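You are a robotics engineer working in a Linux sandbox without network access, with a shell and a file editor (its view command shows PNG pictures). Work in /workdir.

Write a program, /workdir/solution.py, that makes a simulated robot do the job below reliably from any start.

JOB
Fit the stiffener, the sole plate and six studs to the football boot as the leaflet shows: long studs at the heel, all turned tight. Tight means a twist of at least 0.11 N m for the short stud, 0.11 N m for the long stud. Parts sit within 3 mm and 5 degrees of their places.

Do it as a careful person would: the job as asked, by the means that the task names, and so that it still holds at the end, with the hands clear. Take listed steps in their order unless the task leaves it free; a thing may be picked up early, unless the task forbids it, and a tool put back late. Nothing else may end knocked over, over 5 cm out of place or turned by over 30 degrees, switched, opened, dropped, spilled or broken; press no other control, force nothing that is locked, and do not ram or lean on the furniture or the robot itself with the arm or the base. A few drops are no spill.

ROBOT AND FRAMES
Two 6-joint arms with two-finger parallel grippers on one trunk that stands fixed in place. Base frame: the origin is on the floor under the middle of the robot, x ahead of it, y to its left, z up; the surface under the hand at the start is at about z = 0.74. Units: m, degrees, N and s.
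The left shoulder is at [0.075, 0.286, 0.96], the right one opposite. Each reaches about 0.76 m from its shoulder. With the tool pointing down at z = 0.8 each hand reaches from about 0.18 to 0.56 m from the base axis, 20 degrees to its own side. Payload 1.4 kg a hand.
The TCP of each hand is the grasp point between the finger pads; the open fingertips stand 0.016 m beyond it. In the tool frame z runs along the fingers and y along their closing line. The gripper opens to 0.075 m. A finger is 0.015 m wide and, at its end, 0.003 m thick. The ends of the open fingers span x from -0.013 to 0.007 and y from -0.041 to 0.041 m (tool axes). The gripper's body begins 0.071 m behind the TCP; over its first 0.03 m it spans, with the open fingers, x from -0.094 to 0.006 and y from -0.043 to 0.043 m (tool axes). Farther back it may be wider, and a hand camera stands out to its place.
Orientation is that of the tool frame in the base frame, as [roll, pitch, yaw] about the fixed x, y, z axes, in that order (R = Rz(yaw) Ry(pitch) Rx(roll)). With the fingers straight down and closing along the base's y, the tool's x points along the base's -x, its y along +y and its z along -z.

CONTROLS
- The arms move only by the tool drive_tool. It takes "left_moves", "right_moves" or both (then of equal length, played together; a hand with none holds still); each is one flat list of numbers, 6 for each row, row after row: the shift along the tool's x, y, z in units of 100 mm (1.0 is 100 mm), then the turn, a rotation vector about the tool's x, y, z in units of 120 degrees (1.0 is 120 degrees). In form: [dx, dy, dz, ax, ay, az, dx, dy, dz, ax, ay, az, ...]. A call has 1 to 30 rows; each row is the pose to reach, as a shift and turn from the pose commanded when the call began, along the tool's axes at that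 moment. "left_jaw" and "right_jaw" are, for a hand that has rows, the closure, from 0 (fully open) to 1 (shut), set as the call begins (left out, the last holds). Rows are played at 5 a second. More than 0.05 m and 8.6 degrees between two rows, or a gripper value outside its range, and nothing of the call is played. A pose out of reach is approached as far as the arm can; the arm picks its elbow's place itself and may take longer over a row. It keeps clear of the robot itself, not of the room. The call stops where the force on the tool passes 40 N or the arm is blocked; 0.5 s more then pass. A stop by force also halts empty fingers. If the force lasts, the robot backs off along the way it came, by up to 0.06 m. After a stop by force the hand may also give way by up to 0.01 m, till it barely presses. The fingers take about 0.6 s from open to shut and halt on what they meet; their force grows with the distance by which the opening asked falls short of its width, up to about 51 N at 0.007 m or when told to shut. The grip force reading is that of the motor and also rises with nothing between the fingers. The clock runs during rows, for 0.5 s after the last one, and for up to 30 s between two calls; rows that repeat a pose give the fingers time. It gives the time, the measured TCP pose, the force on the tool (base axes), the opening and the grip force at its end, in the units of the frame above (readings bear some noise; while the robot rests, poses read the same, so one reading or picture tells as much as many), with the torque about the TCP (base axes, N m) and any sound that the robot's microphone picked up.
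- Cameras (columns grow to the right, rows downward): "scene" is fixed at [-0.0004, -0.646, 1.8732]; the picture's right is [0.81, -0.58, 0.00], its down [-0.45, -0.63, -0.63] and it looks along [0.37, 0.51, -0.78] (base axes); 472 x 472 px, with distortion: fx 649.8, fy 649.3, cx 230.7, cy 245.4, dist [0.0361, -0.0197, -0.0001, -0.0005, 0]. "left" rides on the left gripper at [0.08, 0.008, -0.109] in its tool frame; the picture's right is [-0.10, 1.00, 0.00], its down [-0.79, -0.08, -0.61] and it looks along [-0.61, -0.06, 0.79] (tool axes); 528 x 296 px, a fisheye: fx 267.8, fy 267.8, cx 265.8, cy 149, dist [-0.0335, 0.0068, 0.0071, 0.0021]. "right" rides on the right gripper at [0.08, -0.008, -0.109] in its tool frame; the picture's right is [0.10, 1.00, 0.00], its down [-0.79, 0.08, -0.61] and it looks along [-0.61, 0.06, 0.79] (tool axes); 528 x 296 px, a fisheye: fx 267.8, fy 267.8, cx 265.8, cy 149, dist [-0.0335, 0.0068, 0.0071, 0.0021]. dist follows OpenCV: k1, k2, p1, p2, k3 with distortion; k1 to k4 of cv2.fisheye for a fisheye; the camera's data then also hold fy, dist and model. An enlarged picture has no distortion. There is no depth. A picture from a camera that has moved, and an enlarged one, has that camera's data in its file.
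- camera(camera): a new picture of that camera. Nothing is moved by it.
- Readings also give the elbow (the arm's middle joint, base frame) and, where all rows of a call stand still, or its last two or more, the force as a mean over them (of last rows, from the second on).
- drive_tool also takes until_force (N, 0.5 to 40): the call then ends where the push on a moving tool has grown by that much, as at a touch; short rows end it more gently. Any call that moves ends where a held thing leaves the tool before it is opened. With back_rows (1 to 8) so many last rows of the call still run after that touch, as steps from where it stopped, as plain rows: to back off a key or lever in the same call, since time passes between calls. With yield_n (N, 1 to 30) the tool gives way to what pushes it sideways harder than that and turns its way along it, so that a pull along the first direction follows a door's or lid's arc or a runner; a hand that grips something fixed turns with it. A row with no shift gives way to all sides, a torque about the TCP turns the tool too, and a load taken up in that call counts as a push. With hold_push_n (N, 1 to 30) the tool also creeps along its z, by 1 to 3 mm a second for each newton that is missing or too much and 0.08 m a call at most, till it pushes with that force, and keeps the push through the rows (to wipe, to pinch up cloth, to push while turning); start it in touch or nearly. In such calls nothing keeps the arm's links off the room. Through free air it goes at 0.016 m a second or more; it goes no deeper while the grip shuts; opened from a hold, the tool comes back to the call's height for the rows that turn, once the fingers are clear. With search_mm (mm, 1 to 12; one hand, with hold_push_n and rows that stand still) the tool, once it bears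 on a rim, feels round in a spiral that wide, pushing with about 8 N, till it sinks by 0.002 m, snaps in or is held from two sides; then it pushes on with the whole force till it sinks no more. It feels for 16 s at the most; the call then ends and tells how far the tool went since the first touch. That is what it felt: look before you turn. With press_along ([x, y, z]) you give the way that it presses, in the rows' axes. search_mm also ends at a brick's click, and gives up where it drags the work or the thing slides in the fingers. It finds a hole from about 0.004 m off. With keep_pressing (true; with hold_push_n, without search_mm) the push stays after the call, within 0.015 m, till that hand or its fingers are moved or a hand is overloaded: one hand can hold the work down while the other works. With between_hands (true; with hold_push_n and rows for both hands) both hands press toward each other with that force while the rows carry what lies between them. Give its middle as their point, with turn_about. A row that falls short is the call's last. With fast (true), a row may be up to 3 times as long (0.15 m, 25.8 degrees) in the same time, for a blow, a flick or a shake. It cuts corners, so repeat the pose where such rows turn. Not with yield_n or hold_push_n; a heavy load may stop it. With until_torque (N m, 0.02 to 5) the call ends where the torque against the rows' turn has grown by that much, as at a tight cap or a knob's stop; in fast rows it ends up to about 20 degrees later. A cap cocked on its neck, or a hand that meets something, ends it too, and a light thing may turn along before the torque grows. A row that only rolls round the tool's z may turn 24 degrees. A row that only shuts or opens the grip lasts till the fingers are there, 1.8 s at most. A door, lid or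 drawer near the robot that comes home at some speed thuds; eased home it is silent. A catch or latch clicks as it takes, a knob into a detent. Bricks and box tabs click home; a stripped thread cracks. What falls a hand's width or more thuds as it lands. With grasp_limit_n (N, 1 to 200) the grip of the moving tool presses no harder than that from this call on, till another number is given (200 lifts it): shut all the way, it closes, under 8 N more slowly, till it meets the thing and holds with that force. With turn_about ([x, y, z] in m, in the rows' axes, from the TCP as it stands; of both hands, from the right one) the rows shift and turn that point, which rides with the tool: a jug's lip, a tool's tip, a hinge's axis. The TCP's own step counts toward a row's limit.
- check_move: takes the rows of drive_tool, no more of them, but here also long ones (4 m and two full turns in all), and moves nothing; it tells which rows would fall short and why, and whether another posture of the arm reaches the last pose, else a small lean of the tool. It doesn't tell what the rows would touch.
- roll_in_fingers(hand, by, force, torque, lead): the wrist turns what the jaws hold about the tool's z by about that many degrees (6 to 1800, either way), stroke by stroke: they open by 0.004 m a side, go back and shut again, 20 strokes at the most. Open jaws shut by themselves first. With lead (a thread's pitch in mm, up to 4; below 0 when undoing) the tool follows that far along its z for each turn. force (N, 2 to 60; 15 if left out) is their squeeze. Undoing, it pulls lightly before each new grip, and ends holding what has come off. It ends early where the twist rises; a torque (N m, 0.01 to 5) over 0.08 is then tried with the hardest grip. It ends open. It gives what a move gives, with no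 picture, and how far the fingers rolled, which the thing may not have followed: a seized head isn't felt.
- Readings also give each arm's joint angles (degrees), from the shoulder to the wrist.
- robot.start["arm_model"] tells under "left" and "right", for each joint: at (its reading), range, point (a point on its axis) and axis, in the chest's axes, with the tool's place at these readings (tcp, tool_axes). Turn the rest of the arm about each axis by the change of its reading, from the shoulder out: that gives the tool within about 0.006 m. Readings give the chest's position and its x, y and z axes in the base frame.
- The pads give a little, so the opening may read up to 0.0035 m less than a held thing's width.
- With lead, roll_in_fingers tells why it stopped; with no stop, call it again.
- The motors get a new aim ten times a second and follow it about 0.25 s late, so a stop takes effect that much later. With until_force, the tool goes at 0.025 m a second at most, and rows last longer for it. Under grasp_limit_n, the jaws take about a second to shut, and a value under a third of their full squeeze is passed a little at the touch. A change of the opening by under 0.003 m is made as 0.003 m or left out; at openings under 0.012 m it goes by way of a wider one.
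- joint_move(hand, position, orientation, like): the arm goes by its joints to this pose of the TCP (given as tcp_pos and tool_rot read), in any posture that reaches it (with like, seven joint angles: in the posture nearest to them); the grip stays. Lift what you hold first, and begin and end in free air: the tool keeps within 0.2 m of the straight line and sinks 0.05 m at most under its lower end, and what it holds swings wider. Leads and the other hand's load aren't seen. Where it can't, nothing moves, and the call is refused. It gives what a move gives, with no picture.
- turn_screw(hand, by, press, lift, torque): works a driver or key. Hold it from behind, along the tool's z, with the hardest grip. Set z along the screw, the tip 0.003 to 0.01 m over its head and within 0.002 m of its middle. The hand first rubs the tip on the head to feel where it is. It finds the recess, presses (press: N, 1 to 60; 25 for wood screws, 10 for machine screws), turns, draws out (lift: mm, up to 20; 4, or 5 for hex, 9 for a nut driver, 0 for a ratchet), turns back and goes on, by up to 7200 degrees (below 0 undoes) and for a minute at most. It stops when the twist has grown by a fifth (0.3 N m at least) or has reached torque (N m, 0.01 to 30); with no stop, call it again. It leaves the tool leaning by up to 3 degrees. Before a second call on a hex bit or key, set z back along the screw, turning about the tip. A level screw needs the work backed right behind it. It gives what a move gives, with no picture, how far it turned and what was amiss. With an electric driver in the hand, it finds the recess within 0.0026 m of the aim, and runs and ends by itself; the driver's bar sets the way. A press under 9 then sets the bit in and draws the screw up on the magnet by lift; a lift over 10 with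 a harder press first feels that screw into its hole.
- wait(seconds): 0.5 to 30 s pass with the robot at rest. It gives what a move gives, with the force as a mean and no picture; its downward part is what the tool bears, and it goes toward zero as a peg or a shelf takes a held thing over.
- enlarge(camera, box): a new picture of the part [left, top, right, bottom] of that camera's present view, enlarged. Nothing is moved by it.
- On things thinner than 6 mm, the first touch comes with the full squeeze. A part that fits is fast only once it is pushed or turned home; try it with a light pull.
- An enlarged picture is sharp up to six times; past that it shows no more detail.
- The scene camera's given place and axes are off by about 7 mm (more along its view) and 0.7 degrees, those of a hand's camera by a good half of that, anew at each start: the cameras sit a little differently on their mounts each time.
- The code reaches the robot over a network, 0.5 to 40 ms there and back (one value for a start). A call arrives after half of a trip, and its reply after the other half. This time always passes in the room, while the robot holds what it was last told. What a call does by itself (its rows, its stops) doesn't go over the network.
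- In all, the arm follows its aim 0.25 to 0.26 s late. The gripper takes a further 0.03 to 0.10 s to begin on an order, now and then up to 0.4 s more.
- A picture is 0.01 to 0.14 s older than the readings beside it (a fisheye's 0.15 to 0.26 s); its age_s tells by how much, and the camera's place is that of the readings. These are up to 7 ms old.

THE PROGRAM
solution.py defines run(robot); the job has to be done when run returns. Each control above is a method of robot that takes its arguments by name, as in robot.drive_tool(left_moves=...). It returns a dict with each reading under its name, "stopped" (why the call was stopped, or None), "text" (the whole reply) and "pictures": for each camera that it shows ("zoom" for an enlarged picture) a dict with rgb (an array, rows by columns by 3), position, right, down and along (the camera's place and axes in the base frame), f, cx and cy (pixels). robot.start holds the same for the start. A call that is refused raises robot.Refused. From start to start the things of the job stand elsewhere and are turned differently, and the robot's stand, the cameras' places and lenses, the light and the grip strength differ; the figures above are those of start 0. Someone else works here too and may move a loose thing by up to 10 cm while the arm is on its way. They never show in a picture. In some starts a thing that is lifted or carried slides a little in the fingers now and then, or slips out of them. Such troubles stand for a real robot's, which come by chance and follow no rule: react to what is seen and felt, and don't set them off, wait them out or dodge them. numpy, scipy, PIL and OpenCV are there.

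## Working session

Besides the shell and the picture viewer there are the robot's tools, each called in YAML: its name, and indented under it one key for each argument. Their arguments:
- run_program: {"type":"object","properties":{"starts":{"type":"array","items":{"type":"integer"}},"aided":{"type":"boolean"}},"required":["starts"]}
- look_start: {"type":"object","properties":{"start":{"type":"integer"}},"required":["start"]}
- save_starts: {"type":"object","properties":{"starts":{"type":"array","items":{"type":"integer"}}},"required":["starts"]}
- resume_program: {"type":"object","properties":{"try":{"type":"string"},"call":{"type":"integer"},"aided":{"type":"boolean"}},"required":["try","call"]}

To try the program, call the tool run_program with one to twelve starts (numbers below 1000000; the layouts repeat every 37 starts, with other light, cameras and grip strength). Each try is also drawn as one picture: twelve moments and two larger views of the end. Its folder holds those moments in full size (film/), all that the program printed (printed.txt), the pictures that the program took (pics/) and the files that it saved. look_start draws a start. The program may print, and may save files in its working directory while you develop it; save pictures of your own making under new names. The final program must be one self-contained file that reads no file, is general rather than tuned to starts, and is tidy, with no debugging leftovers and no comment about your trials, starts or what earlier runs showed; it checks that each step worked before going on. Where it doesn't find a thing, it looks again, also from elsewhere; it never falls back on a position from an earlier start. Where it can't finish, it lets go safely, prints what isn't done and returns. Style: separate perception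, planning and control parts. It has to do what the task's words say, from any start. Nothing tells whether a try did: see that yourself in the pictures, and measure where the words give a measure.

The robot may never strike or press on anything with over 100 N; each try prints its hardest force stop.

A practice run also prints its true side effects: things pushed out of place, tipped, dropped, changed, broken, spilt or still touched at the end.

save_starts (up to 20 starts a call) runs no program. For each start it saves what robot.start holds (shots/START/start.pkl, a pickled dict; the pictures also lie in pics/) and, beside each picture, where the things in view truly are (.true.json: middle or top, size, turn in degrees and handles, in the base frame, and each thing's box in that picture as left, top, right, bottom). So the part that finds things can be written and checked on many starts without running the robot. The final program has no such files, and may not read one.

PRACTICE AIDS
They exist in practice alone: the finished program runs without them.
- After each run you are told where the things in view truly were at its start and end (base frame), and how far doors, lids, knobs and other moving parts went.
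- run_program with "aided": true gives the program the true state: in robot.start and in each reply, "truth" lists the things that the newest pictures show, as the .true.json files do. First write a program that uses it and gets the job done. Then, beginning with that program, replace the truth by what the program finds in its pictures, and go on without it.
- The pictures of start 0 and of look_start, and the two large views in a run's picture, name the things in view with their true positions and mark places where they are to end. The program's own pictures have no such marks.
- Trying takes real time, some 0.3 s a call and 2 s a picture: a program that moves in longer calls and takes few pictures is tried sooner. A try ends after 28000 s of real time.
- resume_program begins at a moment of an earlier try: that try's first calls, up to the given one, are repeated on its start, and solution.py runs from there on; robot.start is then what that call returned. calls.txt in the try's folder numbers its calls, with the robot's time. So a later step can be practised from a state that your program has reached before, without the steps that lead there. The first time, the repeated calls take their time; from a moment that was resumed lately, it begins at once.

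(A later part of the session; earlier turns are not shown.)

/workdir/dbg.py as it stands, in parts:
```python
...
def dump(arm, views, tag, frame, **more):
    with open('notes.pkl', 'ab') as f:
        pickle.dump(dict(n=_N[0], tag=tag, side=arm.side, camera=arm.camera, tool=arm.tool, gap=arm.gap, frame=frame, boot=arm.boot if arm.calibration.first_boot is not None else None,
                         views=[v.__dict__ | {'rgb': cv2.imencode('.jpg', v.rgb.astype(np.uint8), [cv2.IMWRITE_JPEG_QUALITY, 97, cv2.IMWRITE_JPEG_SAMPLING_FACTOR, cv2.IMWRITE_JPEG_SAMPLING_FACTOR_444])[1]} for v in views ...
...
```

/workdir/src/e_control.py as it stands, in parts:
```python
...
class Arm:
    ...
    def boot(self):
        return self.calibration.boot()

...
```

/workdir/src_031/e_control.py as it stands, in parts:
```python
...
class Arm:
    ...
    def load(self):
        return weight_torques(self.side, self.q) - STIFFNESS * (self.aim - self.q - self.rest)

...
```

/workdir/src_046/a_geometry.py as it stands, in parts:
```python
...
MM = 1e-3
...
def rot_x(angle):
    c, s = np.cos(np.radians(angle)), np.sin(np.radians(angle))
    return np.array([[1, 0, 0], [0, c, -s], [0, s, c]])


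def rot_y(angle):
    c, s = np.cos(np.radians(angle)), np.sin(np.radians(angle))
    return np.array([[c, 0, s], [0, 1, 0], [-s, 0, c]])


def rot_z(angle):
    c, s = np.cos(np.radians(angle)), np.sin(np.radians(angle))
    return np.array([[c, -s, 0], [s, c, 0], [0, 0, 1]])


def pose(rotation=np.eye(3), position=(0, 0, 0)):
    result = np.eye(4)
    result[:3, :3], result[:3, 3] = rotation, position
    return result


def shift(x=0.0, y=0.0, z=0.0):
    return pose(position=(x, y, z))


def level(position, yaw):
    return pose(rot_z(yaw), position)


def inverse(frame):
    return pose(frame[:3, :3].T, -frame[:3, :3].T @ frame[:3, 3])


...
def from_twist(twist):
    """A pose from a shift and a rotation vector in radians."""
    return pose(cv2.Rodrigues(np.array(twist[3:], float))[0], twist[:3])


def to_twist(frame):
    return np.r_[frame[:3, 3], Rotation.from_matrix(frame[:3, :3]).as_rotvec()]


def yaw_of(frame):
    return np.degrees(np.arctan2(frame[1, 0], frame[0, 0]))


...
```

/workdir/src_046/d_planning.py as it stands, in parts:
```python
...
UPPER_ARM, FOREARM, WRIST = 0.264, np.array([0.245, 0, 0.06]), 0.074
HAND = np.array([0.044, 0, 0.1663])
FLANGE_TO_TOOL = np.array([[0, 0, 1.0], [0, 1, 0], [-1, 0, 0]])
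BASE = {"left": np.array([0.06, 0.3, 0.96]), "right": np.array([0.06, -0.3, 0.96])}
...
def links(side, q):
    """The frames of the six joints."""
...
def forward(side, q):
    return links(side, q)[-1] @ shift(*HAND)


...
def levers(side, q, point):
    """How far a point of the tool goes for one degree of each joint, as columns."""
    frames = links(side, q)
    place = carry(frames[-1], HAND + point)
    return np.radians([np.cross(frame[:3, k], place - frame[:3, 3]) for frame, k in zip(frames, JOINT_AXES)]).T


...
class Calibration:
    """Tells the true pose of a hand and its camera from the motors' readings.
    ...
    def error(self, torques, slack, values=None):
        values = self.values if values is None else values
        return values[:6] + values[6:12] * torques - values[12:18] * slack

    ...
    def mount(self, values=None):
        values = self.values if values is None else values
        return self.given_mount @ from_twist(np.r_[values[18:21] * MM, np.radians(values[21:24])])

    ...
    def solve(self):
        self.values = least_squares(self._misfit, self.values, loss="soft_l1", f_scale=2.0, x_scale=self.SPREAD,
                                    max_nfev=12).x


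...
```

```bash
cd /workdir && cat > an41.py <<'EOF'
from lib import *
import sys
cals=pickle.load(open('cals.pkl','rb'))
class Cal(Calibration):
    def setup(self,mode,zero=2.0):
        self.mode=mode
        self.EXPECTED=np.r_[Calibration.EXPECTED,np.zeros(9)]
        self.SPREAD=np.r_[Calibration.SPREAD,[4 if 't' in mode else 1e-3]*3,[3 if 'r' in mode else 1e-3]*3,[3 if 'w' in mode else 1e-3]*3]
        self.SPREAD[:6]=zero
        self.values=np.r_[self.values,np.zeros(9)]
    def tool(self,q,torques,slack,values):
        t=forward(self.side,q+self.error(torques,slack,values))@from_twist(np.r_[values[28:31]*MM,np.radians(values[31:34])])
        t[:3,:3]=from_twist(np.r_[0,0,0,np.radians(values[34:37])])[:3,:3]@t[:3,:3]
        return t
    def _misfit(self, values):
        seat = inverse(self.mount(values))
        parts = [(values - self.EXPECTED) / self.SPREAD]
        parts.append(self.fingers[1] @ to_twist(self.fingers[0] @ seat))
        for q, torques, slack, unseen, whitener in self.records:
            parts.append(whitener @ to_twist(unseen @ seat @ inverse(self.tool(q,torques,slack,values)) @ self.boot(values)))
        return np.concatenate(parts)
def make(k,mode,zero=2.0):
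    d=cals[k]; c=Cal(d['side'],d['given']); c.values,c.first_boot,c.fingers,c.records=d['values'].copy(),d['first'],d['fingers'],d['records']; c.setup(mode,zero); c.solve(); c.solve(); return c
if __name__=='__main__':
  for k in [('044_start146','right'),('048_start205','right'),('043_start109','right'),('037_start26','left'),('043_start106','right'),('044_start137','right'),('044_start129','right'),('031_start0','left'),('043_start110','right')]:
    print(k)
    for mode in ('','r','w','rt','rw'):
        c=make(k,mode); m=c._misfit(c.values); v=c.values
        print('  %-3s rms %.2f cost %.0f'%(mode,np.sqrt(np.mean(m[34:]**2)),m@m),v[:6],v[28:],c.boot()[:3,3]*1e3,'%.2f'%yaw_of(c.boot()))
EOF
time python an41.py
```

```text
('044_start146', 'right')
      rms 2.02 cost 318 [-0.37  0.64 -0.47  7.24  1.56 -0.43] [-0.  0.  0. -0.  0. -0. -0. -0.  0.] [501.89   4.99 867.48] -89.49
  r   rms 1.84 cost 269 [-0.42  0.67 -0.71  7.42  1.55  1.01] [-0.    0.    0.   -0.41  0.3  -2.15  0.    0.   -0.  ] [502.03   5.7  868.32] -89.30
  w   rms 2.02 cost 316 [-0.38  0.64 -0.52  7.23  1.6  -0.39] [-0.    0.    0.   -0.    0.   -0.   -0.06  0.01  0.1 ] [501.98   5.14 867.65] -89.44
  rt  rms 1.60 cost 208 [-0.45  0.76 -0.92  7.28  1.55 -0.22] [ 0.09  1.31  3.92 -0.52  0.23 -1.07  0.    0.    0.  ] [503.88   7.08 865.15] -89.19
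  rw  rms 1.82 cost 267 [-0.4   0.68 -0.62  7.45  1.41  1.09] [-0.    0.    0.   -0.5   0.33 -2.42  0.19  0.   -0.22] [501.86   5.36 867.91] -89.37
('048_start205', 'right')
      rms 1.70 cost 232 [-0.31  1.02 -0.5  -6.3   1.03  0.16] [ 0.  0. -0. -0.  0. -0. -0.  0.  0.] [557.42   2.64 856.78] -90.29
  r   rms 1.68 cost 230 [-0.32  1.08 -0.52 -6.35  1.03  0.56] [ 0.    0.   -0.   -0.11  0.16 -0.61 -0.    0.   -0.  ] [557.57   2.89 856.55] -90.22
  w   rms 1.65 cost 216 [-0.36  0.94 -0.96 -6.72  1.29  0.39] [ 0.    0.   -0.    0.   -0.   -0.   -0.78  0.72  0.42] [559.96   4.58 860.28] -90.03
  rt  rms 1.67 cost 217 [-0.33  0.91 -0.46 -6.16  1.04  0.03] [-2.19  0.52 -3.98 -0.14  0.16 -0.15 -0.    0.    0.  ] [556.4    2.29 861.85] -90.15
  rw  rms 1.65 cost 216 [-0.37  0.96 -0.97 -6.74  1.26  0.64] [ 0.    0.   -0.   -0.03 -0.07 -0.42 -0.75  0.76  0.37] [560.04   4.67 860.21] -90.02
('043_start109', 'right')
      rms 1.56 cost 197 [-0.32  0.22  0.33  6.72  1.27 -0.47] [-0.  0.  0. -0.  0. -0. -0. -0.  0.] [500.95   3.63 867.61] -89.62
  r   rms 1.45 cost 175 [-0.35  0.26  0.12  6.9   1.26  0.38] [-0.    0.    0.   -0.45  0.05 -1.33 -0.   -0.    0.  ] [501.11   4.04 868.32] -89.51
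  w   rms 1.49 cost 183 [-0.36  0.38  0.1   6.99  1.57 -0.36] [-0.    0.    0.   -0.    0.   -0.   -0.1  -0.47  0.23] [500.59   4.12 866.52] -89.50
  rt  rms 1.29 cost 141 [-0.38  0.59 -0.36  6.87  1.25 -0.22] [ 0.04  0.83  3.52 -0.56 -0.05 -0.86 -0.   -0.    0.  ] [503.6    5.77 865.16] -89.40
  rw  rms 1.42 cost 170 [-0.37  0.39  0.04  7.1   1.49  0.24] [-0.    0.    0.   -0.4   0.13 -1.02 -0.01 -0.45  0.09] [500.58   4.18 866.9 ] -89.48
('037_start26', 'left')
      rms 1.24 cost 131 [ 0.41  0.02 -0.23  5.39 -2.08  1.47] [-0.  0.  0. -0.  0. -0. -0.  0.  0.] [508.65  -4.19 866.3 ] -89.53
  r   rms 1.23 cost 129 [ 0.4   0.01 -0.2   5.35 -2.11  1.71] [-0.    0.    0.   -0.39  0.22 -0.43 -0.    0.    0.  ] [508.67  -4.16 866.33] -89.47
  w   rms 1.15 cost 116 [ 0.33 -0.31 -0.02  5.14 -1.5   1.76] [-0.   -0.    0.   -0.    0.    0.   -0.4   0.69  0.52] [509.18  -3.13 867.92] -89.30
  rt  rms 1.20 cost 123 [ 0.4   0.09 -0.2   5.17 -2.09  0.53] [ 0.3   1.01  1.61 -0.37  0.21  0.74 -0.    0.    0.  ] [509.43  -4.54 864.23] -89.47
  rw  rms 1.15 cost 116 [ 0.33 -0.31 -0.04  5.16 -1.49  1.48] [-0.    0.    0.   -0.2   0.15  0.4  -0.44  0.68  0.5 ] [509.12  -3.21 867.94] -89.30
('043_start106', 'right')
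      rms 1.24 cost 114 [-0.4  -0.04 -0.16 -0.28  0.84 -3.67] [ 0. -0. -0.  0.  0.  0.  0.  0.  0.] [531.23  -2.99 862.04] -90.45
  r   rms 1.23 cost 113 [-0.4  -0.09 -0.09 -0.32  0.87 -3.73] [ 0.   -0.   -0.    0.42  0.2   0.12  0.   -0.    0.  ] [531.07  -3.03 862.06] -90.49
  w   rms 1.22 cost 113 [-0.39 -0.05 -0.02 -0.21  0.7  -3.68] [-0.   -0.   -0.    0.    0.   -0.    0.25 -0.09  0.04] [530.74  -3.62 861.48] -90.45
  rt  rms 1.23 cost 109 [-0.4  -0.19 -0.   -0.2   0.86 -1.36] [-0.86 -1.95 -1.9   0.42  0.19 -2.21  0.   -0.    0.  ] [530.33  -3.59 864.4 ] -90.49
  rw  rms 1.22 cost 112 [-0.4  -0.06 -0.01 -0.21  0.72 -3.58] [-0.   -0.   -0.    0.56  0.27  0.06  0.26 -0.1   0.3 ] [530.69  -3.57 861.48] -90.42
('044_start137', 'right')
      rms 1.23 cost 113 [-0.07 -0.45  0.15 -0.74  0.91  0.38] [ 0.  0. -0.  0.  0. -0. -0. -0. -0.] [530.64   2.66 864.37] -89.94
  r   rms 1.23 cost 111 [-0.07 -0.47  0.19 -0.77  0.93  0.41] [ 0.    0.   -0.    0.47  0.14 -0.02 -0.   -0.    0.  ] [530.56   2.69 864.34] -89.97
  w   rms 1.23 cost 113 [-0.08 -0.42  0.19 -0.63  1.03  0.39] [ 0.   -0.   -0.    0.    0.    0.    0.   -0.25 -0.04] [530.04   2.57 863.73] -89.94
  rt  rms 1.23 cost 111 [-0.07 -0.49  0.21 -0.77  0.93  0.15] [ 0.02  0.22 -0.12  0.47  0.14  0.24 -0.   -0.    0.  ] [530.44   2.63 864.43] -89.97
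  rw  rms 1.22 cost 111 [-0.09 -0.43  0.19 -0.64  1.07  0.38] [ 0.    0.   -0.    0.6   0.18  0.25 -0.03 -0.27  0.28] [530.     2.62 863.76] -89.90
('044_start129', 'right')
      rms 1.09 cost 101 [-0.9   0.29 -0.08  3.02  2.66 -5.05] [-0.  0.  0.  0.  0. -0. -0.  0. -0.] [516.     0.39 862.66] -89.86
  r   rms 1.07 cost 94 [-0.93  0.21  0.06  2.91  2.7  -4.25] [-0.   -0.    0.    0.29  0.13 -1.32  0.    0.   -0.  ] [515.56   0.57 862.57] -89.82
  w   rms 1.09 cost 100 [-0.91  0.26 -0.14  2.92  2.74 -5.09] [-0.    0.    0.    0.    0.   -0.   -0.2   0.13 -0.06] [516.42   0.82 863.24] -89.87
  rt  rms 1.07 cost 92 [-0.92  0.27 -0.06  2.98  2.7  -1.92] [-0.38 -1.88 -0.11  0.29  0.12 -3.62  0.    0.   -0.  ] [515.95   0.75 862.95] -89.82
  rw  rms 1.07 cost 94 [-0.91  0.14  0.09  2.84  2.65 -4.25] [-0.   -0.    0.    0.21  0.1  -1.46 -0.01  0.15 -0.2 ] [515.72   0.56 862.95] -89.87
('031_start0', 'left')
      rms 1.03 cost 85 [ 0.77  0.66 -0.93 -1.4  -2.98  2.67] [-0.  0.  0. -0.  0. -0. -0.  0.  0.] [538.88  -3.69 862.68] -89.52
  r   rms 1.03 cost 84 [ 0.77  0.68 -0.94 -1.42 -2.99  2.76] [-0.    0.    0.   -0.21  0.23 -0.16 -0.    0.    0.  ] [539.    -3.75 862.67] -89.49
  w   rms 0.98 cost 76 [ 0.72  0.6  -1.05 -1.66 -2.66  3.  ] [-0.   -0.    0.    0.    0.    0.   -0.1   0.59  0.55] [540.34  -3.78 864.1 ] -89.39
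  rt  rms 0.95 cost 73 [ 0.77  0.94 -1.28 -1.29 -3.01  1.01] [-1.81  1.55 -0.07 -0.17  0.18  1.61 -0.    0.    0.  ] [540.7   -4.7  863.57] -89.54
  rw  rms 0.98 cost 76 [ 0.73  0.59 -1.05 -1.65 -2.61  2.68] [-0.    0.    0.    0.14  0.15  0.59 -0.17  0.61  0.67] [540.26  -3.76 864.14] -89.40
('043_start110', 'right')
      rms 0.77 cost 51 [-0.06 -0.42  0.33  2.19 -0.07 -0.29] [-0.  0.  0. -0.  0. -0. -0. -0. -0.] [520.73  -0.67 865.1 ] -89.98
  r   rms 0.76 cost 49 [-0.08 -0.41  0.31  2.17 -0.07  0.07] [-0.    0.    0.   -0.38  0.16 -0.65 -0.   -0.   -0.  ] [520.74  -0.54 865.09] -89.90
  w   rms 0.73 cost 48 [-0.06 -0.42  0.35  2.14  0.12 -0.4 ] [-0.    0.    0.   -0.    0.   -0.   -0.2  -0.06 -0.42] [520.66  -0.27 865.04] -90.11
  rt  rms 0.75 cost 48 [-0.08 -0.34  0.23  2.15 -0.07 -0.16] [-0.13  0.2   0.55 -0.38  0.15 -0.44 -0.   -0.   -0.  ] [521.26  -0.19 864.56] -89.89
  rw  rms 0.71 cost 44 [-0.06 -0.45  0.45  2.13  0.04 -0.08] [-0.    0.    0.   -0.69  0.18 -0.86 -0.08 -0.09 -0.78] [520.35  -0.48 864.79] -90.13
real	0m19.228s
user	0m19.292s
sys	0m0.070s
```

```bash
cd /workdir && cat > an42.py <<'EOF'
from lib import *
import sys
cals=pickle.load(open('cals.pkl','rb'))
class Cal(Calibration):
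    def setup(self,mode,zero=2.0):
        self.mode=mode
        self.EXPECTED=np.r_[Calibration.EXPECTED,np.zeros(14)]
        self.SPREAD=np.r_[Calibration.SPREAD,[30 if 'a' in mode else 1e-3]*3,[30 if 'b' in mode else 1e-3]*3,[30 if 'c' in mode else 1e-3]*3,[30 if 't' in mode else 1e-3]*3,[3 if 'k' in mode else 1e-3]*2]
        self.SPREAD[:6]=zero
        if 'z' in mode: self.SPREAD[26]=20
        self.SPREAD[24:26]=100
        self.values=np.r_[self.values,np.zeros(14)]
        if 'K' in mode:
            self.first_boot=level([0.530,0,0.865],-90); self.SPREAD[24:28]=[1,1,1,.2]; self.values[24:28]=0
    def tool(self,q,torques,slack,values):
        L=links(self.side,q+self.error(torques,slack,values)); t=L[-1]@shift(*HAND)
        t[:3,3]+=(L[0][:3,:3]@values[28:31]+L[3][:3,:3]@values[31:34]+L[2][:3,:3]@values[34:37]+t[:3,:3]@values[37:40])*MM
        return pose(rot_x(values[40])@rot_y(values[41]),[.53,0,.865])@shift(-.53,0,-.865)@t
    def _misfit(self, values):
        seat = inverse(self.mount(values))
        parts = [(values - self.EXPECTED) / self.SPREAD]
        parts.append(self.fingers[1] @ to_twist(self.fingers[0] @ seat))
        for q, torques, slack, unseen, whitener in self.records:
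            parts.append(whitener @ to_twist(unseen @ seat @ inverse(self.tool(q,torques,slack,values)) @ self.boot(values)))
        return np.concatenate(parts)
def make(k,mode,zero=2.0):
    d=cals[k]; c=Cal(d['side'],d['given']); c.values,c.first_boot,c.fingers,c.records=d['values'].copy(),d['first'],d['fingers'],d['records']; c.setup(mode,zero); c.solve(); c.solve(); c.solve(); return c
if __name__=='__main__':
  for k in [('044_start146','right'),('048_start205','right'),('043_start109','right'),('037_start26','left'),('044_start129','right'),('031_start0','left')]:
    print(k)
    for mode in ('z','zk','za','zb','zc','zt','K','Ka','Kb','Kt'):
        c=make(k,mode,10); m=c._misfit(c.values); v=c.values
        print('  %-3s cost %.0f'%(mode,m@m),v[:6],v[28:][np.abs(v[28:])>.01],c.boot()[:3,3]*1e3,'%.2f'%yaw_of(c.boot()))
EOF
time python an42.py
```

```text
('044_start146', 'right')
  z   cost 275 [-1.3   0.43 -0.73  7.63  1.55 -0.43] [] [506.57  -2.45 870.07] -90.40
  zk  cost 263 [-1.31  0.67 -0.72  7.71  1.76 -0.36] [ 0.02 -0.49] [505.31  -2.29 867.3 ] -90.42
  za  cost 233 [-1.24  1.23 -1.99  7.85  1.57 -0.63] [-8.56 -4.15 -3.21] [504.67  -8.05 866.42] -90.33
  zb  cost 255 [-1.23 -0.05 -1.62  9.05  1.54 -0.64] [-2.56 -3.79  4.06] [508.81  -5.05 881.79] -90.34
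  zc  cost 245 [-1.2   0.31  1.02  5.8   1.55 -0.54] [-4.73 -3.88  8.52] [506.09  -6.37 872.71] -90.36
  zt  cost 192 [-1.54  0.8  -1.11  7.44  1.57 -1.29] [-0.05  2.18  3.89] [509.85  -1.23 865.74] -90.32
  K   cost 485 [-1.66  2.47 -3.09  7.67  1.59 -0.69] [] [515.99  -0.46 865.36] -90.37
  Ka  cost 358 [-1.3   1.34 -2.4   8.06  1.59 -0.78] [10.94 -7.59 -4.59] [524.19  -0.52 865.01] -90.28
  Kb  cost 437 [-1.07  2.32 -3.15  7.73  1.59 -0.69] [ 1.95 -6.76  0.68] [517.56  -1.05 865.23] -90.12
  Kt  cost 337 [-2.03  2.31 -3.43  7.85  1.6  -1.65] [-1.01  2.7   4.18] [518.89  -0.45 864.74] -90.36
('048_start205', 'right')
  z   cost 204 [-0.54  1.42  0.7  -7.7   1.04  0.2 ] [] [558.9    0.88 848.94] -90.48
  zk  cost 199 [-0.58  1.73  0.77 -7.79  1.27  0.28] [-0.08 -0.39] [558.45   1.18 845.9 ] -90.53
  za  cost 200 [-0.62  1.07  1.26 -7.94  1.06  0.16] [ 7.36  0.78 11.43] [564.07   3.79 859.97] -90.45
  zb  cost 195 [-0.55  1.32  0.8  -7.8   1.03  0.24] [2.76 1.01 1.02] [560.13   2.58 847.04] -90.50
  zc  cost 200 [-0.49  1.6  -1.61 -5.61  1.01  0.24] [-1.11 -0.12 -8.32] [556.98   0.04 850.07] -90.49
  zt  cost 201 [-0.61  1.35  0.84 -7.78  1.05 -0.09] [ 0.44  0.64 -0.55] [558.42   0.14 848.99] -90.45
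  K   cost 603 [ 0.1  -1.51  1.7  -6.31  1.07  0.09] [] [547.31   1.52 863.42] -89.99
  Ka  cost 332 [ 0.24  0.95  1.11 -7.71  1.03  0.36] [-20.76   5.29  14.83] [532.68   0.77 864.98] -89.90
  Kb  cost 640 [-0.09 -0.68  1.29 -6.43  1.09  0.07] [-4.6   0.43  2.32] [549.76   1.44 864.67] -89.98
  Kt  cost 511 [ 0.12 -1.28  2.32 -6.9   1.1   0.04] [-1.65  0.25 -6.09] [545.69   1.04 864.74] -89.89
('043_start109', 'right')
  z   cost 166 [-1.11 -0.09  0.1   7.19  1.25 -0.43] [] [504.53  -2.92 870.79] -90.40
  zk  cost 144 [-1.13  0.32  0.14  7.31  1.73 -0.29] [-0.08 -0.89] [502.39  -2.15 865.52] -90.44
  za  cost 144 [-1.04  0.96 -1.32  7.37  1.27 -0.65] [-9.53 -4.01 -3.15] [502.51  -8.4  866.4 ] -90.33
  zb  cost 160 [-1.03 -0.03 -0.02  7.17  1.26 -0.55] [ 0.41 -3.2  -0.06] [506.36  -4.75 870.31] -90.36
  zc  cost 154 [-1.02  0.01  1.51  5.56  1.26 -0.56] [-3.39 -3.57  7.35] [505.46  -5.72 871.91] -90.35
  zt  cost 130 [-1.28  0.55 -0.5   7.05  1.28 -1.05] [-0.11  1.51  3.36] [508.33  -1.21 866.27] -90.34
  K   cost 452 [-1.43  2.06 -2.21  7.17  1.28 -0.63] [] [514.02  -0.44 865.35] -90.39
  Ka  cost 282 [-1.12  0.88 -1.53  7.54  1.29 -0.81] [11.58 -7.76 -4.75] [522.91  -0.63 865.01] -90.25
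  Kb  cost 387 [-0.91  2.05 -2.47  7.25  1.3  -0.74] [ 1.64 -6.47  0.26] [516.01  -1.14 865.11] -90.10
  Kt  cost 329 [-1.75  2.12 -2.74  7.41  1.3  -1.33] [-1.    1.77  3.88] [517.4   -0.37 864.65] -90.44
('037_start26', 'left')
  z   cost 121 [ 1.52 -0.15 -0.24  5.54 -2.09  1.49] [] [514.     4.89 867.55] -88.41
  zk  cost 94 [ 1.56 -0.34 -0.81  5.53 -1.52  1.7 ] [-0.26  0.97] [518.07   5.68 872.89] -88.43
  za  cost 110 [ 1.5  -1.33  1.04  5.55 -2.13  1.43] [ 8.6  -0.66 -3.82] [516.54   2.11 866.7 ] -88.39
  zb  cost 122 [ 1.55 -0.44 -0.48  6.1  -2.09  1.53] [-1.15 -0.03  2.11] [514.17   5.02 872.63] -88.42
  zc  cost 117 [ 1.52 -0.24  1.32  4.18 -2.12  1.46] [ 0.26 -0.41  5.93] [514.81   3.78 867.22] -88.40
  zt  cost 114 [ 1.49  0.28 -0.23  5.02 -2.06  1.3 ] [0.72 0.46 2.38] [515.76   3.84 862.04] -88.41
  K   cost 291 [ 1.33  1.31 -2.02  5.6  -1.99  1.7 ] [] [518.82   0.11 864.62] -88.88
  Ka  cost 183 [ 1.28 -0.87  0.29  5.62 -2.07  1.82] [15.99  4.51 -5.24] [526.94  -0.1  865.01] -88.71
  Kb  cost 216 [ 0.86  1.83 -2.8   5.81 -1.98  1.99] [-0.36  6.14  1.52] [522.71   0.15 865.18] -89.23
  Kt  cost 238 [ 1.48  1.68 -2.55  5.67 -1.97  1.59] [-1.49  0.36  0.68] [521.95   0.08 864.53] -88.78
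('044_start129', 'right')
  z   cost 88 [-4.23  0.55 -0.17  2.94  2.66 -5.13] [] [533.35 -26.21 861.26] -93.18
  zk  cost 85 [-4.23 -0.06  0.13  2.92  2.87 -5.06] [-0.43  0.27] [532.82 -25.53 865.41] -93.20
  za  cost 84 [-4.16 -0.23  0.6   2.92  2.65 -5.2 ] [ 5.28 -1.83  1.43] [535.7  -26.4  864.36] -93.17
  zb  cost 86 [-4.17  0.57 -0.28  2.98  2.66 -5.22] [-1.97  0.07] [534.31 -27.44 861.57] -93.16
  zc  cost 85 [-4.17  0.38  0.71  2.22  2.66 -5.2 ] [ 0.2  -1.81  3.23] [534.26 -27.3  861.56] -93.16
  zt  cost 81 [-4.32  0.88 -0.08  2.43  2.69 -5.62] [0.86 1.   2.14] [534.86 -25.63 856.07] -93.15
  K   cost 140 [-1.45  1.62 -2.28  3.75  2.67 -5.41] [] [524.49  -0.67 863.62] -90.21
  Ka  cost 99 [-1.18 -0.17  0.43  3.    2.64 -5.4 ] [12.42 -4.22  1.99] [528.59  -0.32 865.  ] -90.15
  Kb  cost 110 [-1.13  2.01 -2.78  4.04  2.67 -5.59] [-1.23 -4.77  2.91] [527.86  -0.88 864.91] -90.04
  Kt  cost 119 [-1.6   1.86 -2.53  3.77  2.7  -5.77] [-1.95  0.71 -0.21] [526.53  -0.45 864.18] -90.26
('031_start0', 'left')
  z   cost 78 [ 2.8   0.87 -0.89 -1.59 -2.99  2.73] [] [549.86  13.11 861.13] -87.51
  zk  cost 74 [ 2.83  0.52 -1.11 -1.48 -2.73  2.85] [-0.11  0.48] [551.    14.03 864.99] -87.55
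  za  cost 70 [ 2.83  0.36 -0.37 -1.68 -2.97  2.77] [ 6.69 -0.21  2.06] [554.19  10.86 864.08] -87.52
  zb  cost 73 [ 2.8   0.93 -0.46 -2.16 -2.98  2.7 ] [ 3.8  -1.28 -0.41] [550.76  11.2  855.21] -87.48
  zc  cost 76 [ 2.82  0.74 -0.9  -1.44 -2.99  2.72] [ 1.49 -0.37 -0.75] [550.38  12.53 861.02] -87.50
  zt  cost 66 [ 2.79  1.34 -1.2  -1.7  -3.01  2.63] [-0.88  0.39  1.59] [552.41  11.76 858.75] -87.51
  K   cost 118 [ 0.55 -0.85  0.7  -1.61 -2.94  2.78] [] [532.24  -2.07 864.65] -89.83
  Ka  cost 113 [ 0.48  0.19 -0.14 -1.67 -2.97  2.79] [-5.31  0.83  3.15] [531.12  -1.24 865.  ] -89.85
  Kb  cost 117 [ 0.47 -0.68  0.63 -1.64 -2.94  2.79] [-1.28  0.98 -0.22] [532.1   -1.74 864.91] -89.87
  Kt  cost 116 [ 0.55 -0.74  0.77 -1.68 -2.94  2.69] [-1.33  0.3  -1.11] [532.64  -2.23 865.22] -89.83
real	0m57.519s
user	1m50.541s
sys	0m0.104s
```

```bash
cd /workdir && cat > an43.py <<'EOF'
from lib import *
import sys
cals=pickle.load(open('cals.pkl','rb'))
class Cal(Calibration):
    def setup(self,mode,zero=2.0):
        self.mode=mode
        self.EXPECTED=np.r_[Calibration.EXPECTED,np.zeros(3),0.]
        self.SPREAD=np.r_[Calibration.SPREAD,[4]*3,1]
        self.SPREAD[:6]=zero
        self.SPREAD[24:26]=100
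        self.values=np.r_[self.values,np.zeros(4)]
        if 'K' in mode:
            self.first_boot=level([0.530,0,0.865],-90); self.SPREAD[24:28]=[1,1,1,.2]; self.values[24:28]=0
    def tool(self,q,torques,slack,values):
        q=q+self.error(torques,slack,values); t=forward(self.side,q); w=np.r_[0,0,0,values[28:31]]
        if 'p' in self.mode:
            u=forward(self.side,q+w); u[:3,3]=t[:3,3]; return u
        if 'j' in self.mode:
            J=levers(self.side,q,np.zeros(3)); w[:3]=-np.linalg.solve(J[:,:3],J[:,3:]@w[3:]); return forward(self.side,q+w)
        if 'r' in self.mode:
            return t@from_twist(np.radians(w))
        return t
    def _misfit(self, values):
        seat = inverse(self.mount(values))
        parts = [(values - self.EXPECTED) / self.SPREAD]
        parts.append(self.fingers[1] @ to_twist(self.fingers[0] @ seat))
        for q, torques, slack, unseen, whitener in self.records:
            parts.append(whitener @ to_twist(unseen @ seat @ inverse(self.tool(q,torques,slack,values)) @ self.boot(values)))
        return np.concatenate(parts)
def make(k,mode,zero=2.0):
    d=cals[k]; c=Cal(d['side'],d['given']); c.values,c.first_boot,c.fingers,c.records=d['values'].copy(),d['first'],d['fingers'],d['records']; c.setup(mode,zero); c.solve(); c.solve(); return c
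if __name__=='__main__':
  for k in [('044_start146','right'),('048_start205','right'),('043_start109','right'),('037_start26','left'),('044_start129','right'),('031_start0','left')]:
    print(k)
    for mode in ('','p','j','r','Kp','Kj','Kr'):
        c=make(k,mode,3); m=c._misfit(c.values); v=c.values
        print('  %-3s cost %.0f'%(mode,m@m),v[:6],v[28:31],v[6:18],c.boot()[:3,3]*1e3,'%.2f'%yaw_of(c.boot()))
EOF
time python an43.py
```

```text
('044_start146', 'right')
      cost 305 [-0.48  0.65 -0.52  7.28  1.56 -0.44] [0. 0. 0.] [ 0.11  0.05  0.01  0.18  0.01  0.48  0.12  0.01  0.01  0.14  0.16 -0.02] [502.51   4.19 867.64] -89.59
  p   cost 261 [-0.52  0.69 -0.73  7.46  1.37  1.23] [ 0.01  0.24 -2.35] [ 0.11  0.05  0.01  0.15 -0.03  0.48  0.12  0.01  0.01  0.17  0.18 -0.01] [502.83   4.55 868.43] -89.47
  j   cost 264 [-0.53  0.79 -0.81  7.54  1.46  0.91] [-0.22  0.22 -1.91] [ 0.11  0.05  0.01  0.15 -0.05  0.49  0.12  0.01  0.02  0.16  0.18 -0.01] [502.82   4.57 867.7 ] -89.45
  r   cost 255 [-0.54  0.69 -0.79  7.48  1.55  1.12] [-0.42  0.3  -2.29] [ 0.11  0.05  0.01  0.16 -0.11  0.48  0.12  0.01  0.01  0.17  0.19 -0.01] [502.76   4.87 868.56] -89.41
  Kp  cost 471 [-1.73  2.4  -2.97  7.69  1.37  1.45] [-0.01  0.26 -2.85] [ 0.11  0.06  0.02  0.3  -0.23  0.48  0.16  0.01  0.01  0.13  0.21 -0.01] [515.68  -0.52 865.48] -90.32
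  Kj  cost 459 [-1.82  2.48 -3.19  7.83  1.62  1.19] [-0.17  0.07 -2.52] [ 0.11  0.07  0.02  0.33 -0.27  0.49  0.16  0.01  0.01  0.13  0.21 -0.01] [516.07  -0.54 865.37] -90.30
  Kr  cost 378 [-2.13  3.11 -4.18  7.9   1.58  1.44] [-0.71  0.36 -3.08] [ 0.11  0.07  0.03  0.4  -0.5   0.49  0.18  0.02  0.01  0.12  0.24 -0.  ] [520.58  -1.09 865.16] -90.42
('048_start205', 'right')
      cost 225 [-0.19  1.07 -0.44 -6.4   1.03  0.17] [0. 0. 0.] [0.09 0.01 0.05 0.23 0.68 0.49 0.02 0.01 0.01 0.11 0.09 0.08] [556.91   3.73 856.23] -90.16
  p   cost 200 [-0.21  1.07 -1.06 -6.94  0.29  1.01] [ 1.09  0.83 -1.09] [0.09 0.01 0.06 0.31 0.72 0.49 0.05 0.01 0.01 0.14 0.09 0.08] [561.4    4.23 860.32] -90.06
  j   cost 206 [-0.22  1.11 -1.01 -6.93  0.63  0.86] [ 1.89  0.57 -1.07] [0.09 0.02 0.07 0.3  0.72 0.49 0.04 0.01 0.01 0.12 0.09 0.07] [560.65   4.72 859.17] -90.06
  r   cost 223 [-0.22  1.14 -0.47 -6.45  1.03  0.62] [-0.12  0.17 -0.68] [0.09 0.01 0.05 0.23 0.66 0.49 0.02 0.01 0.01 0.12 0.09 0.08] [557.12   3.94 855.97] -90.10
  Kp  cost 705 [ 0.1  -1.28  1.29 -6.74  0.36  0.37] [ 0.58  0.78 -0.28] [0.09 0.03 0.11 0.27 0.91 0.49 0.   0.01 0.01 0.11 0.06 0.06] [550.92   1.49 863.96] -89.99
  Kj  cost 681 [ 0.08 -1.34  1.36 -6.63  0.66  0.3 ] [ 0.87  0.51 -0.35] [0.09 0.03 0.11 0.27 0.9  0.49 0.   0.01 0.01 0.1  0.06 0.06] [550.01   1.66 863.82] -90.02
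  Kr  cost 531 [ 0.52 -2.93  3.63 -6.86  1.11  0.01] [0.25 0.01 0.27] [ 0.09  0.03  0.12  0.21  1.04  0.49 -0.03  0.    0.01  0.09  0.04  0.05] [540.14   2.   864.04] -89.83
('043_start109', 'right')
      cost 187 [-0.41  0.2   0.32  6.75  1.27 -0.47] [0. 0. 0.] [0.1  0.04 0.03 0.14 0.44 0.49 0.11 0.01 0.01 0.17 0.06 0.07] [501.33   2.92 867.8 ] -89.71
  p   cost 166 [-0.44  0.3   0.1   7.04  1.52  0.29] [-0.22 -0.27 -1.23] [0.1  0.05 0.03 0.11 0.41 0.49 0.11 0.01 0.01 0.18 0.06 0.07] [500.89   3.63 867.43] -89.62
  j   cost 168 [-0.46  0.34  0.02  7.07  1.48  0.19] [-0.41 -0.21 -1.01] [0.1  0.05 0.03 0.11 0.41 0.49 0.11 0.01 0.01 0.17 0.06 0.07] [501.19   3.52 867.39] -89.58
  r   cost 164 [-0.45  0.24  0.09  6.96  1.26  0.45] [-0.46  0.04 -1.41] [0.1  0.04 0.03 0.13 0.42 0.49 0.11 0.01 0.01 0.19 0.07 0.07] [501.58   3.3  868.59] -89.60
  Kp  cost 331 [-2.03  3.19 -3.93  7.41  1.42  0.56] [ 0.21 -0.14 -1.88] [0.09 0.06 0.04 0.34 0.16 0.5  0.19 0.02 0.01 0.12 0.09 0.09] [521.67  -0.92 865.2 ] -90.66
  Kj  cost 441 [-1.63  2.09 -2.38  7.32  1.6   0.44] [-0.11 -0.31 -1.59] [0.1  0.06 0.04 0.23 0.27 0.49 0.16 0.02 0.01 0.14 0.08 0.08] [514.3   -0.47 865.41] -90.35
  Kr  cost 391 [-1.7   2.42 -2.87  7.41  1.27  0.62] [-0.71  0.08 -1.97] [0.1  0.06 0.04 0.24 0.32 0.5  0.17 0.02 0.01 0.14 0.06 0.08] [516.56  -0.81 865.48] -90.38
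('037_start26', 'left')
      cost 126 [ 0.56  0.01 -0.24  5.41 -2.09  1.48] [0. 0. 0.] [0.09 0.06 0.02 0.35 0.51 0.5  0.12 0.02 0.01 0.08 0.14 0.1 ] [509.4   -2.96 866.43] -89.38
  p   cost 113 [ 0.53  0.08 -0.62  5.4  -1.26  1.54] [ 0.14 -0.97 -0.27] [0.09 0.07 0.03 0.39 0.47 0.5  0.12 0.02 0.01 0.08 0.14 0.1 ] [511.66  -1.93 866.93] -89.33
  j   cost 113 [ 0.49  0.07 -0.54  5.37 -1.32  1.64] [ 0.27 -0.98 -0.21] [0.09 0.07 0.03 0.37 0.49 0.5  0.13 0.02 0.01 0.09 0.14 0.09] [511.33  -2.12 866.77] -89.22
  r   cost 123 [ 0.54  0.   -0.21  5.37 -2.11  1.77] [-0.39  0.22 -0.49] [0.09 0.06 0.02 0.35 0.49 0.5  0.12 0.02 0.01 0.08 0.14 0.11] [509.39  -2.97 866.45] -89.33
  Kp  cost 221 [ 1.1   1.5  -2.65  5.34 -0.58  1.68] [ 0.39 -1.66 -0.23] [0.09 0.09 0.04 0.51 0.32 0.5  0.14 0.02 0.01 0.07 0.09 0.08] [522.22   0.09 865.01] -89.00
  Kj  cost 243 [ 1.13  1.44 -2.4   5.31 -0.91  1.74] [ 0.76 -1.4   0.02] [0.09 0.08 0.04 0.47 0.36 0.5  0.15 0.02 0.01 0.07 0.09 0.07] [521.4    0.07 864.99] -88.80
  Kr  cost 300 [ 1.29  1.25 -1.9   5.52 -1.99  2.02] [-0.15  0.3  -0.52] [0.09 0.07 0.03 0.43 0.35 0.5  0.13 0.02 0.   0.07 0.1  0.1 ] [518.55   0.09 864.61] -88.86
('044_start129', 'right')
      cost 94 [-1.5   0.3  -0.12  3.05  2.66 -5.1 ] [0. 0. 0.] [0.09 0.05 0.03 0.36 0.17 0.5  0.12 0.01 0.01 0.05 0.19 0.08] [519.15  -4.34 862.77] -90.45
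  p   cost 90 [-1.52  0.21 -0.02  2.92  2.68 -4.36] [ 0.08 -0.   -1.24] [0.09 0.05 0.04 0.38 0.14 0.5  0.12 0.01 0.   0.05 0.2  0.07] [518.91  -4.12 862.9 ] -90.38
  j   cost 93 [-1.52  0.21 -0.12  2.91  2.81 -4.75] [ 0.34 -0.17 -0.61] [0.09 0.05 0.04 0.4  0.15 0.5  0.12 0.01 0.01 0.05 0.2  0.07] [519.16  -3.84 863.36] -90.37
  r   cost 89 [-1.51  0.22  0.02  2.95  2.7  -4.32] [ 0.29  0.13 -1.25] [0.09 0.05 0.03 0.37 0.14 0.5  0.12 0.01 0.   0.05 0.19 0.08] [518.69  -4.14 862.68] -90.41
  Kp  cost 124 [-1.53  1.45 -2.16  3.08  2.51 -4.79] [ 0.71  0.19 -0.93] [ 0.08  0.06  0.03  0.46 -0.12  0.5   0.16  0.01  0.    0.07  0.27  0.08] [526.34  -0.52 864.43] -90.23
  Kj  cost 125 [-1.57  1.46 -2.21  3.08  2.7  -5.16] [ 1.4  -0.05 -0.42] [ 0.08  0.06  0.03  0.48 -0.1   0.5   0.16  0.01  0.    0.08  0.26  0.08] [526.4   -0.48 864.51] -90.24
  Kr  cost 147 [-1.47  1.44 -1.99  3.59  2.71 -4.71] [ 0.23  0.23 -0.99] [ 0.08  0.05  0.02  0.43 -0.2   0.51  0.14  0.01  0.    0.07  0.25  0.09] [523.7   -0.72 863.57] -90.19
('031_start0', 'left')
      cost 82 [ 1.02  0.71 -0.98 -1.4  -2.98  2.7 ] [0. 0. 0.] [0.09 0.03 0.01 0.15 0.46 0.5  0.12 0.01 0.01 0.07 0.11 0.14] [540.35  -1.73 862.61] -89.28
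  p   cost 75 [ 1.01  0.65 -1.22 -1.61 -2.47  2.75] [ 0.45 -0.58 -0.14] [0.09 0.03 0.02 0.19 0.49 0.5  0.12 0.01 0.01 0.08 0.11 0.13] [542.33  -1.36 864.25] -89.28
  j   cost 72 [ 0.98  0.68 -1.29 -1.68 -2.38  2.79] [ 1.04 -0.74 -0.05] [0.09 0.04 0.02 0.21 0.5  0.49 0.13 0.01 0.01 0.07 0.11 0.12] [542.74  -1.48 864.29] -89.21
  r   cost 81 [ 1.01  0.73 -0.99 -1.42 -2.99  2.85] [-0.21  0.24 -0.25] [0.09 0.03 0.01 0.15 0.44 0.5  0.12 0.01 0.01 0.07 0.12 0.14] [540.46  -1.81 862.59] -89.25
  Kp  cost 113 [ 0.4  -0.83  0.6  -1.5  -2.29  2.63] [-0.09 -0.76 -0.02] [0.09 0.04 0.06 0.16 0.62 0.49 0.1  0.01 0.01 0.08 0.16 0.1 ] [532.23  -1.72 864.62] -89.88
  Kj  cost 112 [ 0.35 -0.84  0.64 -1.57 -2.26  2.69] [-0.03 -0.87  0.07] [0.09 0.04 0.06 0.16 0.63 0.49 0.11 0.01 0.01 0.08 0.16 0.09] [532.2   -2.01 864.66] -89.83
  Kr  cost 120 [ 0.54 -0.82  0.66 -1.6  -2.94  2.88] [-0.1   0.04 -0.21] [0.09 0.03 0.05 0.17 0.65 0.49 0.1  0.01 0.01 0.07 0.16 0.1 ] [532.28  -2.19 864.66] -89.82
real	0m34.952s
user	0m34.658s
sys	0m0.057s
```

```bash
cd /workdir && cat > an44.py <<'EOF'
from lib import *
import sys
cals=pickle.load(open('cals.pkl','rb'))
names=['gain%d'%j for j in range(6)]+['L%d%s'%(j,a) for j in range(7) for a in ('x','y','z','rx','ry','rz')]+['quad%d'%j for j in range(6)]
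SP=np.r_[[0.05]*6,np.tile([20,20,20,3,3,3],7),[2]*6]
def tool(c,q,tq,sl,v,e,qm):
    q=q+c.error(tq,sl,v)+e[:6]*(q-qm)+e[48:54]*((q-qm)/30)**2
    steps=[pose(rot_z(q[0]), BASE[c.side]), pose(rot_y(q[1]), (0.02, 0, 0)), pose(rot_y(q[2] - 90), (0, 0, UPPER_ARM)),
             pose(rot_y(q[3]), FOREARM), pose(rot_z(q[4]), (WRIST, 0, 0)), pose(rot_x(q[5]) @ FLANGE_TO_TOOL)@shift(*HAND)]
    E=[from_twist(np.r_[w[:3]*MM,np.radians(w[3:])]) for w in e[6:48].reshape(7,6)]
    T=shift(*BASE[c.side])@E[0]@shift(*-BASE[c.side])
    for s,x in zip(steps,E[1:]): T=T@s@x
    return T
def lin(k):
    d=cals[k]; c=Calibration(d['side'],d['given']); c.values,c.first_boot,c.fingers,c.records=d['values'].copy(),d['first'],d['fingers'],d['records']
    qm=np.mean([r[0] for r in c.records],0)
    def f(x):
        v,e=x[:28],x[28:]; seat=inverse(c.mount(v))
        return np.concatenate([c.fingers[1]@to_twist(c.fingers[0]@seat)]+[w@to_twist(u@seat@inverse(tool(c,q,t,s,v,e,qm))@c.boot(v)) for q,t,s,u,w in c.records])
    x=np.r_[c.values,np.zeros(len(SP))]; S=np.r_[c.SPREAD,SP]; r=f(x)
    J=np.array([(f(x+np.eye(len(x))[i]*S[i]*1e-3)-r)/(S[i]*1e-3) for i in range(len(x))]).T
    return dict(x=x,r=r,J=J,boot=c.boot(),qm=qm)
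if __name__=='__main__':
    L={k:lin(k) for k in cals}
    pickle.dump(L,open('lin.pkl','wb'))
EOF
time python an44.py
cat > an45.py <<'EOF'
from an44 import *
L=pickle.load(open('lin.pkl','rb'))
EXP=np.r_[Calibration.EXPECTED,np.zeros(len(SP))]
def fit(l,S):
    A=l['J']*S; r=l['r']+l['J']@(EXP-l['x'])
    H=A.T@A+np.eye(len(S)); z=-np.linalg.solve(H,A.T@r); res=r+A@z
    return res@res+z@z,np.linalg.slogdet(H)[1],EXP+z*S
S0=np.r_[Calibration.SPREAD,SP*0]; S0[:6]=[2,2,2,4,3,3]; S0[26]=15
if __name__=='__main__':
  for k in [('044_start146','right'),('048_start205','right'),('043_start109','right'),('037_start26','left'),('043_start100','left')]:
    S=S0.copy(); print(k,'%.0f'%fit(L[k],S)[0],L[k]['qm'])
    for it in range(3):
        o=[]
        for i in range(len(SP)):
            T=S.copy(); T[28+i]=SP[i]; c,d,x=fit(L[k],T); o.append((c,i,x[28+i]))
        o.sort(); print('   ',[(names[i],round(c),round(float(x),3)) for c,i,x in o[:6]]); S[28+o[0][1]]=SP[o[0][1]]
EOF
python an45.py
```

```text
('044_start146', 'right') 231 [34.3  29.19 82.45 26.84 -1.05 -0.72]
    [('L2rx', 193, -0.998), ('L2rz', 197, -1.729), ('quad3', 198, 0.769), ('quad0', 205, 3.451), ('L3rz', 205, -0.871), ('L6z', 206, 4.208)]
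    [('quad3', 165, 0.718), ('gain2', 169, -0.012), ('gain0', 169, -0.027), ('L6z', 171, 3.92), ('L5x', 171, 3.92), ('L3rx', 171, 0.482)]
    [('L1rx', 141, 1.361), ('L3rx', 145, 0.454), ('L6x', 146, -2.694), ('L6z', 146, 3.561), ('L5x', 146, 3.561), ('gain4', 150, 0.016)]
('048_start205', 'right') 202 [31.01 36.88 71.06 42.17 -0.7  -1.07]
    [('quad4', 136, -0.641), ('L2rx', 151, 1.019), ('L3rz', 165, 1.151), ('L3rx', 166, -0.744), ('L4rx', 190, 0.609), ('L2z', 192, 4.256)]
    [('quad0', 107, 3.389), ('L3rx', 117, -0.545), ('L2rx', 121, 0.608), ('L3rz', 123, 0.72), ('L6z', 127, -2.363), ('L5x', 127, -2.363)]
    [('L2rx', 88, 0.703), ('L3rz', 93, 0.725), ('L6x', 96, 2.043), ('L6z', 97, -2.506), ('L5x', 97, -2.506), ('L3rx', 99, -0.376)]
('043_start109', 'right') 158 [34.28 29.06 82.71 26.99 -0.84 -0.87]
    [('L2rx', 131, -0.884), ('L2rz', 133, -1.478), ('L3rz', 138, -0.86), ('L0ry', 140, -1.067), ('L6z', 142, 3.39), ('L5x', 142, 3.39)]
    [('L6z', 114, 3.493), ('L5x', 114, 3.493), ('L2z', 118, -8.453), ('L1x', 120, -10.445), ('gain2', 120, -0.008), ('gain3', 120, 0.009)]
    [('L2z', 103, -7.766), ('L3rx', 106, 0.297), ('quad3', 108, 0.4), ('gain0', 108, -0.013), ('L6y', 109, 1.073), ('L6rz', 109, -1.333)]
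('037_start26', 'left') 120 [-34.15  30.15  81.76  28.38   2.14  -2.14]
    [('L0ry', 93, 1.298), ('gain0', 100, 0.023), ('L0rx', 101, -0.819), ('L5y', 109, 2.25), ('L1x', 112, 8.973), ('gain1', 113, -0.018)]
    [('gain0', 81, 0.018), ('L6z', 86, 2.195), ('L5x', 86, 2.195), ('L2rx', 90, 0.376), ('L5ry', 91, -0.308), ('L1x', 91, 5.023)]
    [('L6z', 71, 2.668), ('L5x', 71, 2.668), ('gain4', 77, 0.008), ('L1x', 77, -10.84), ('L6x', 77, -1.135), ('L3rx', 80, 0.144)]
('043_start100', 'left') 98 [-33.99  30.05  81.64  28.5    1.78  -2.21]
    [('gain0', 80, 0.021), ('L1x', 88, 9.321), ('gain1', 90, -0.016), ('L0ry', 92, 0.6), ('L0rx', 92, -0.432), ('quad2', 92, 0.622)]
    [('gain4', 71, 0.012), ('L6z', 73, 2.178), ('L5x', 73, 2.178), ('L6x', 76, -1.113), ('L0rx', 77, -0.33), ('L0ry', 77, 0.428)]
    [('L0rx', 67, -0.364), ('L5y', 67, 1.303), ('L0ry', 67, 0.489), ('L5ry', 68, -0.344), ('gain5', 68, -0.004), ('quad0', 69, -1.166)]
real	0m22.527s
user	0m22.308s
sys	0m0.099s
```

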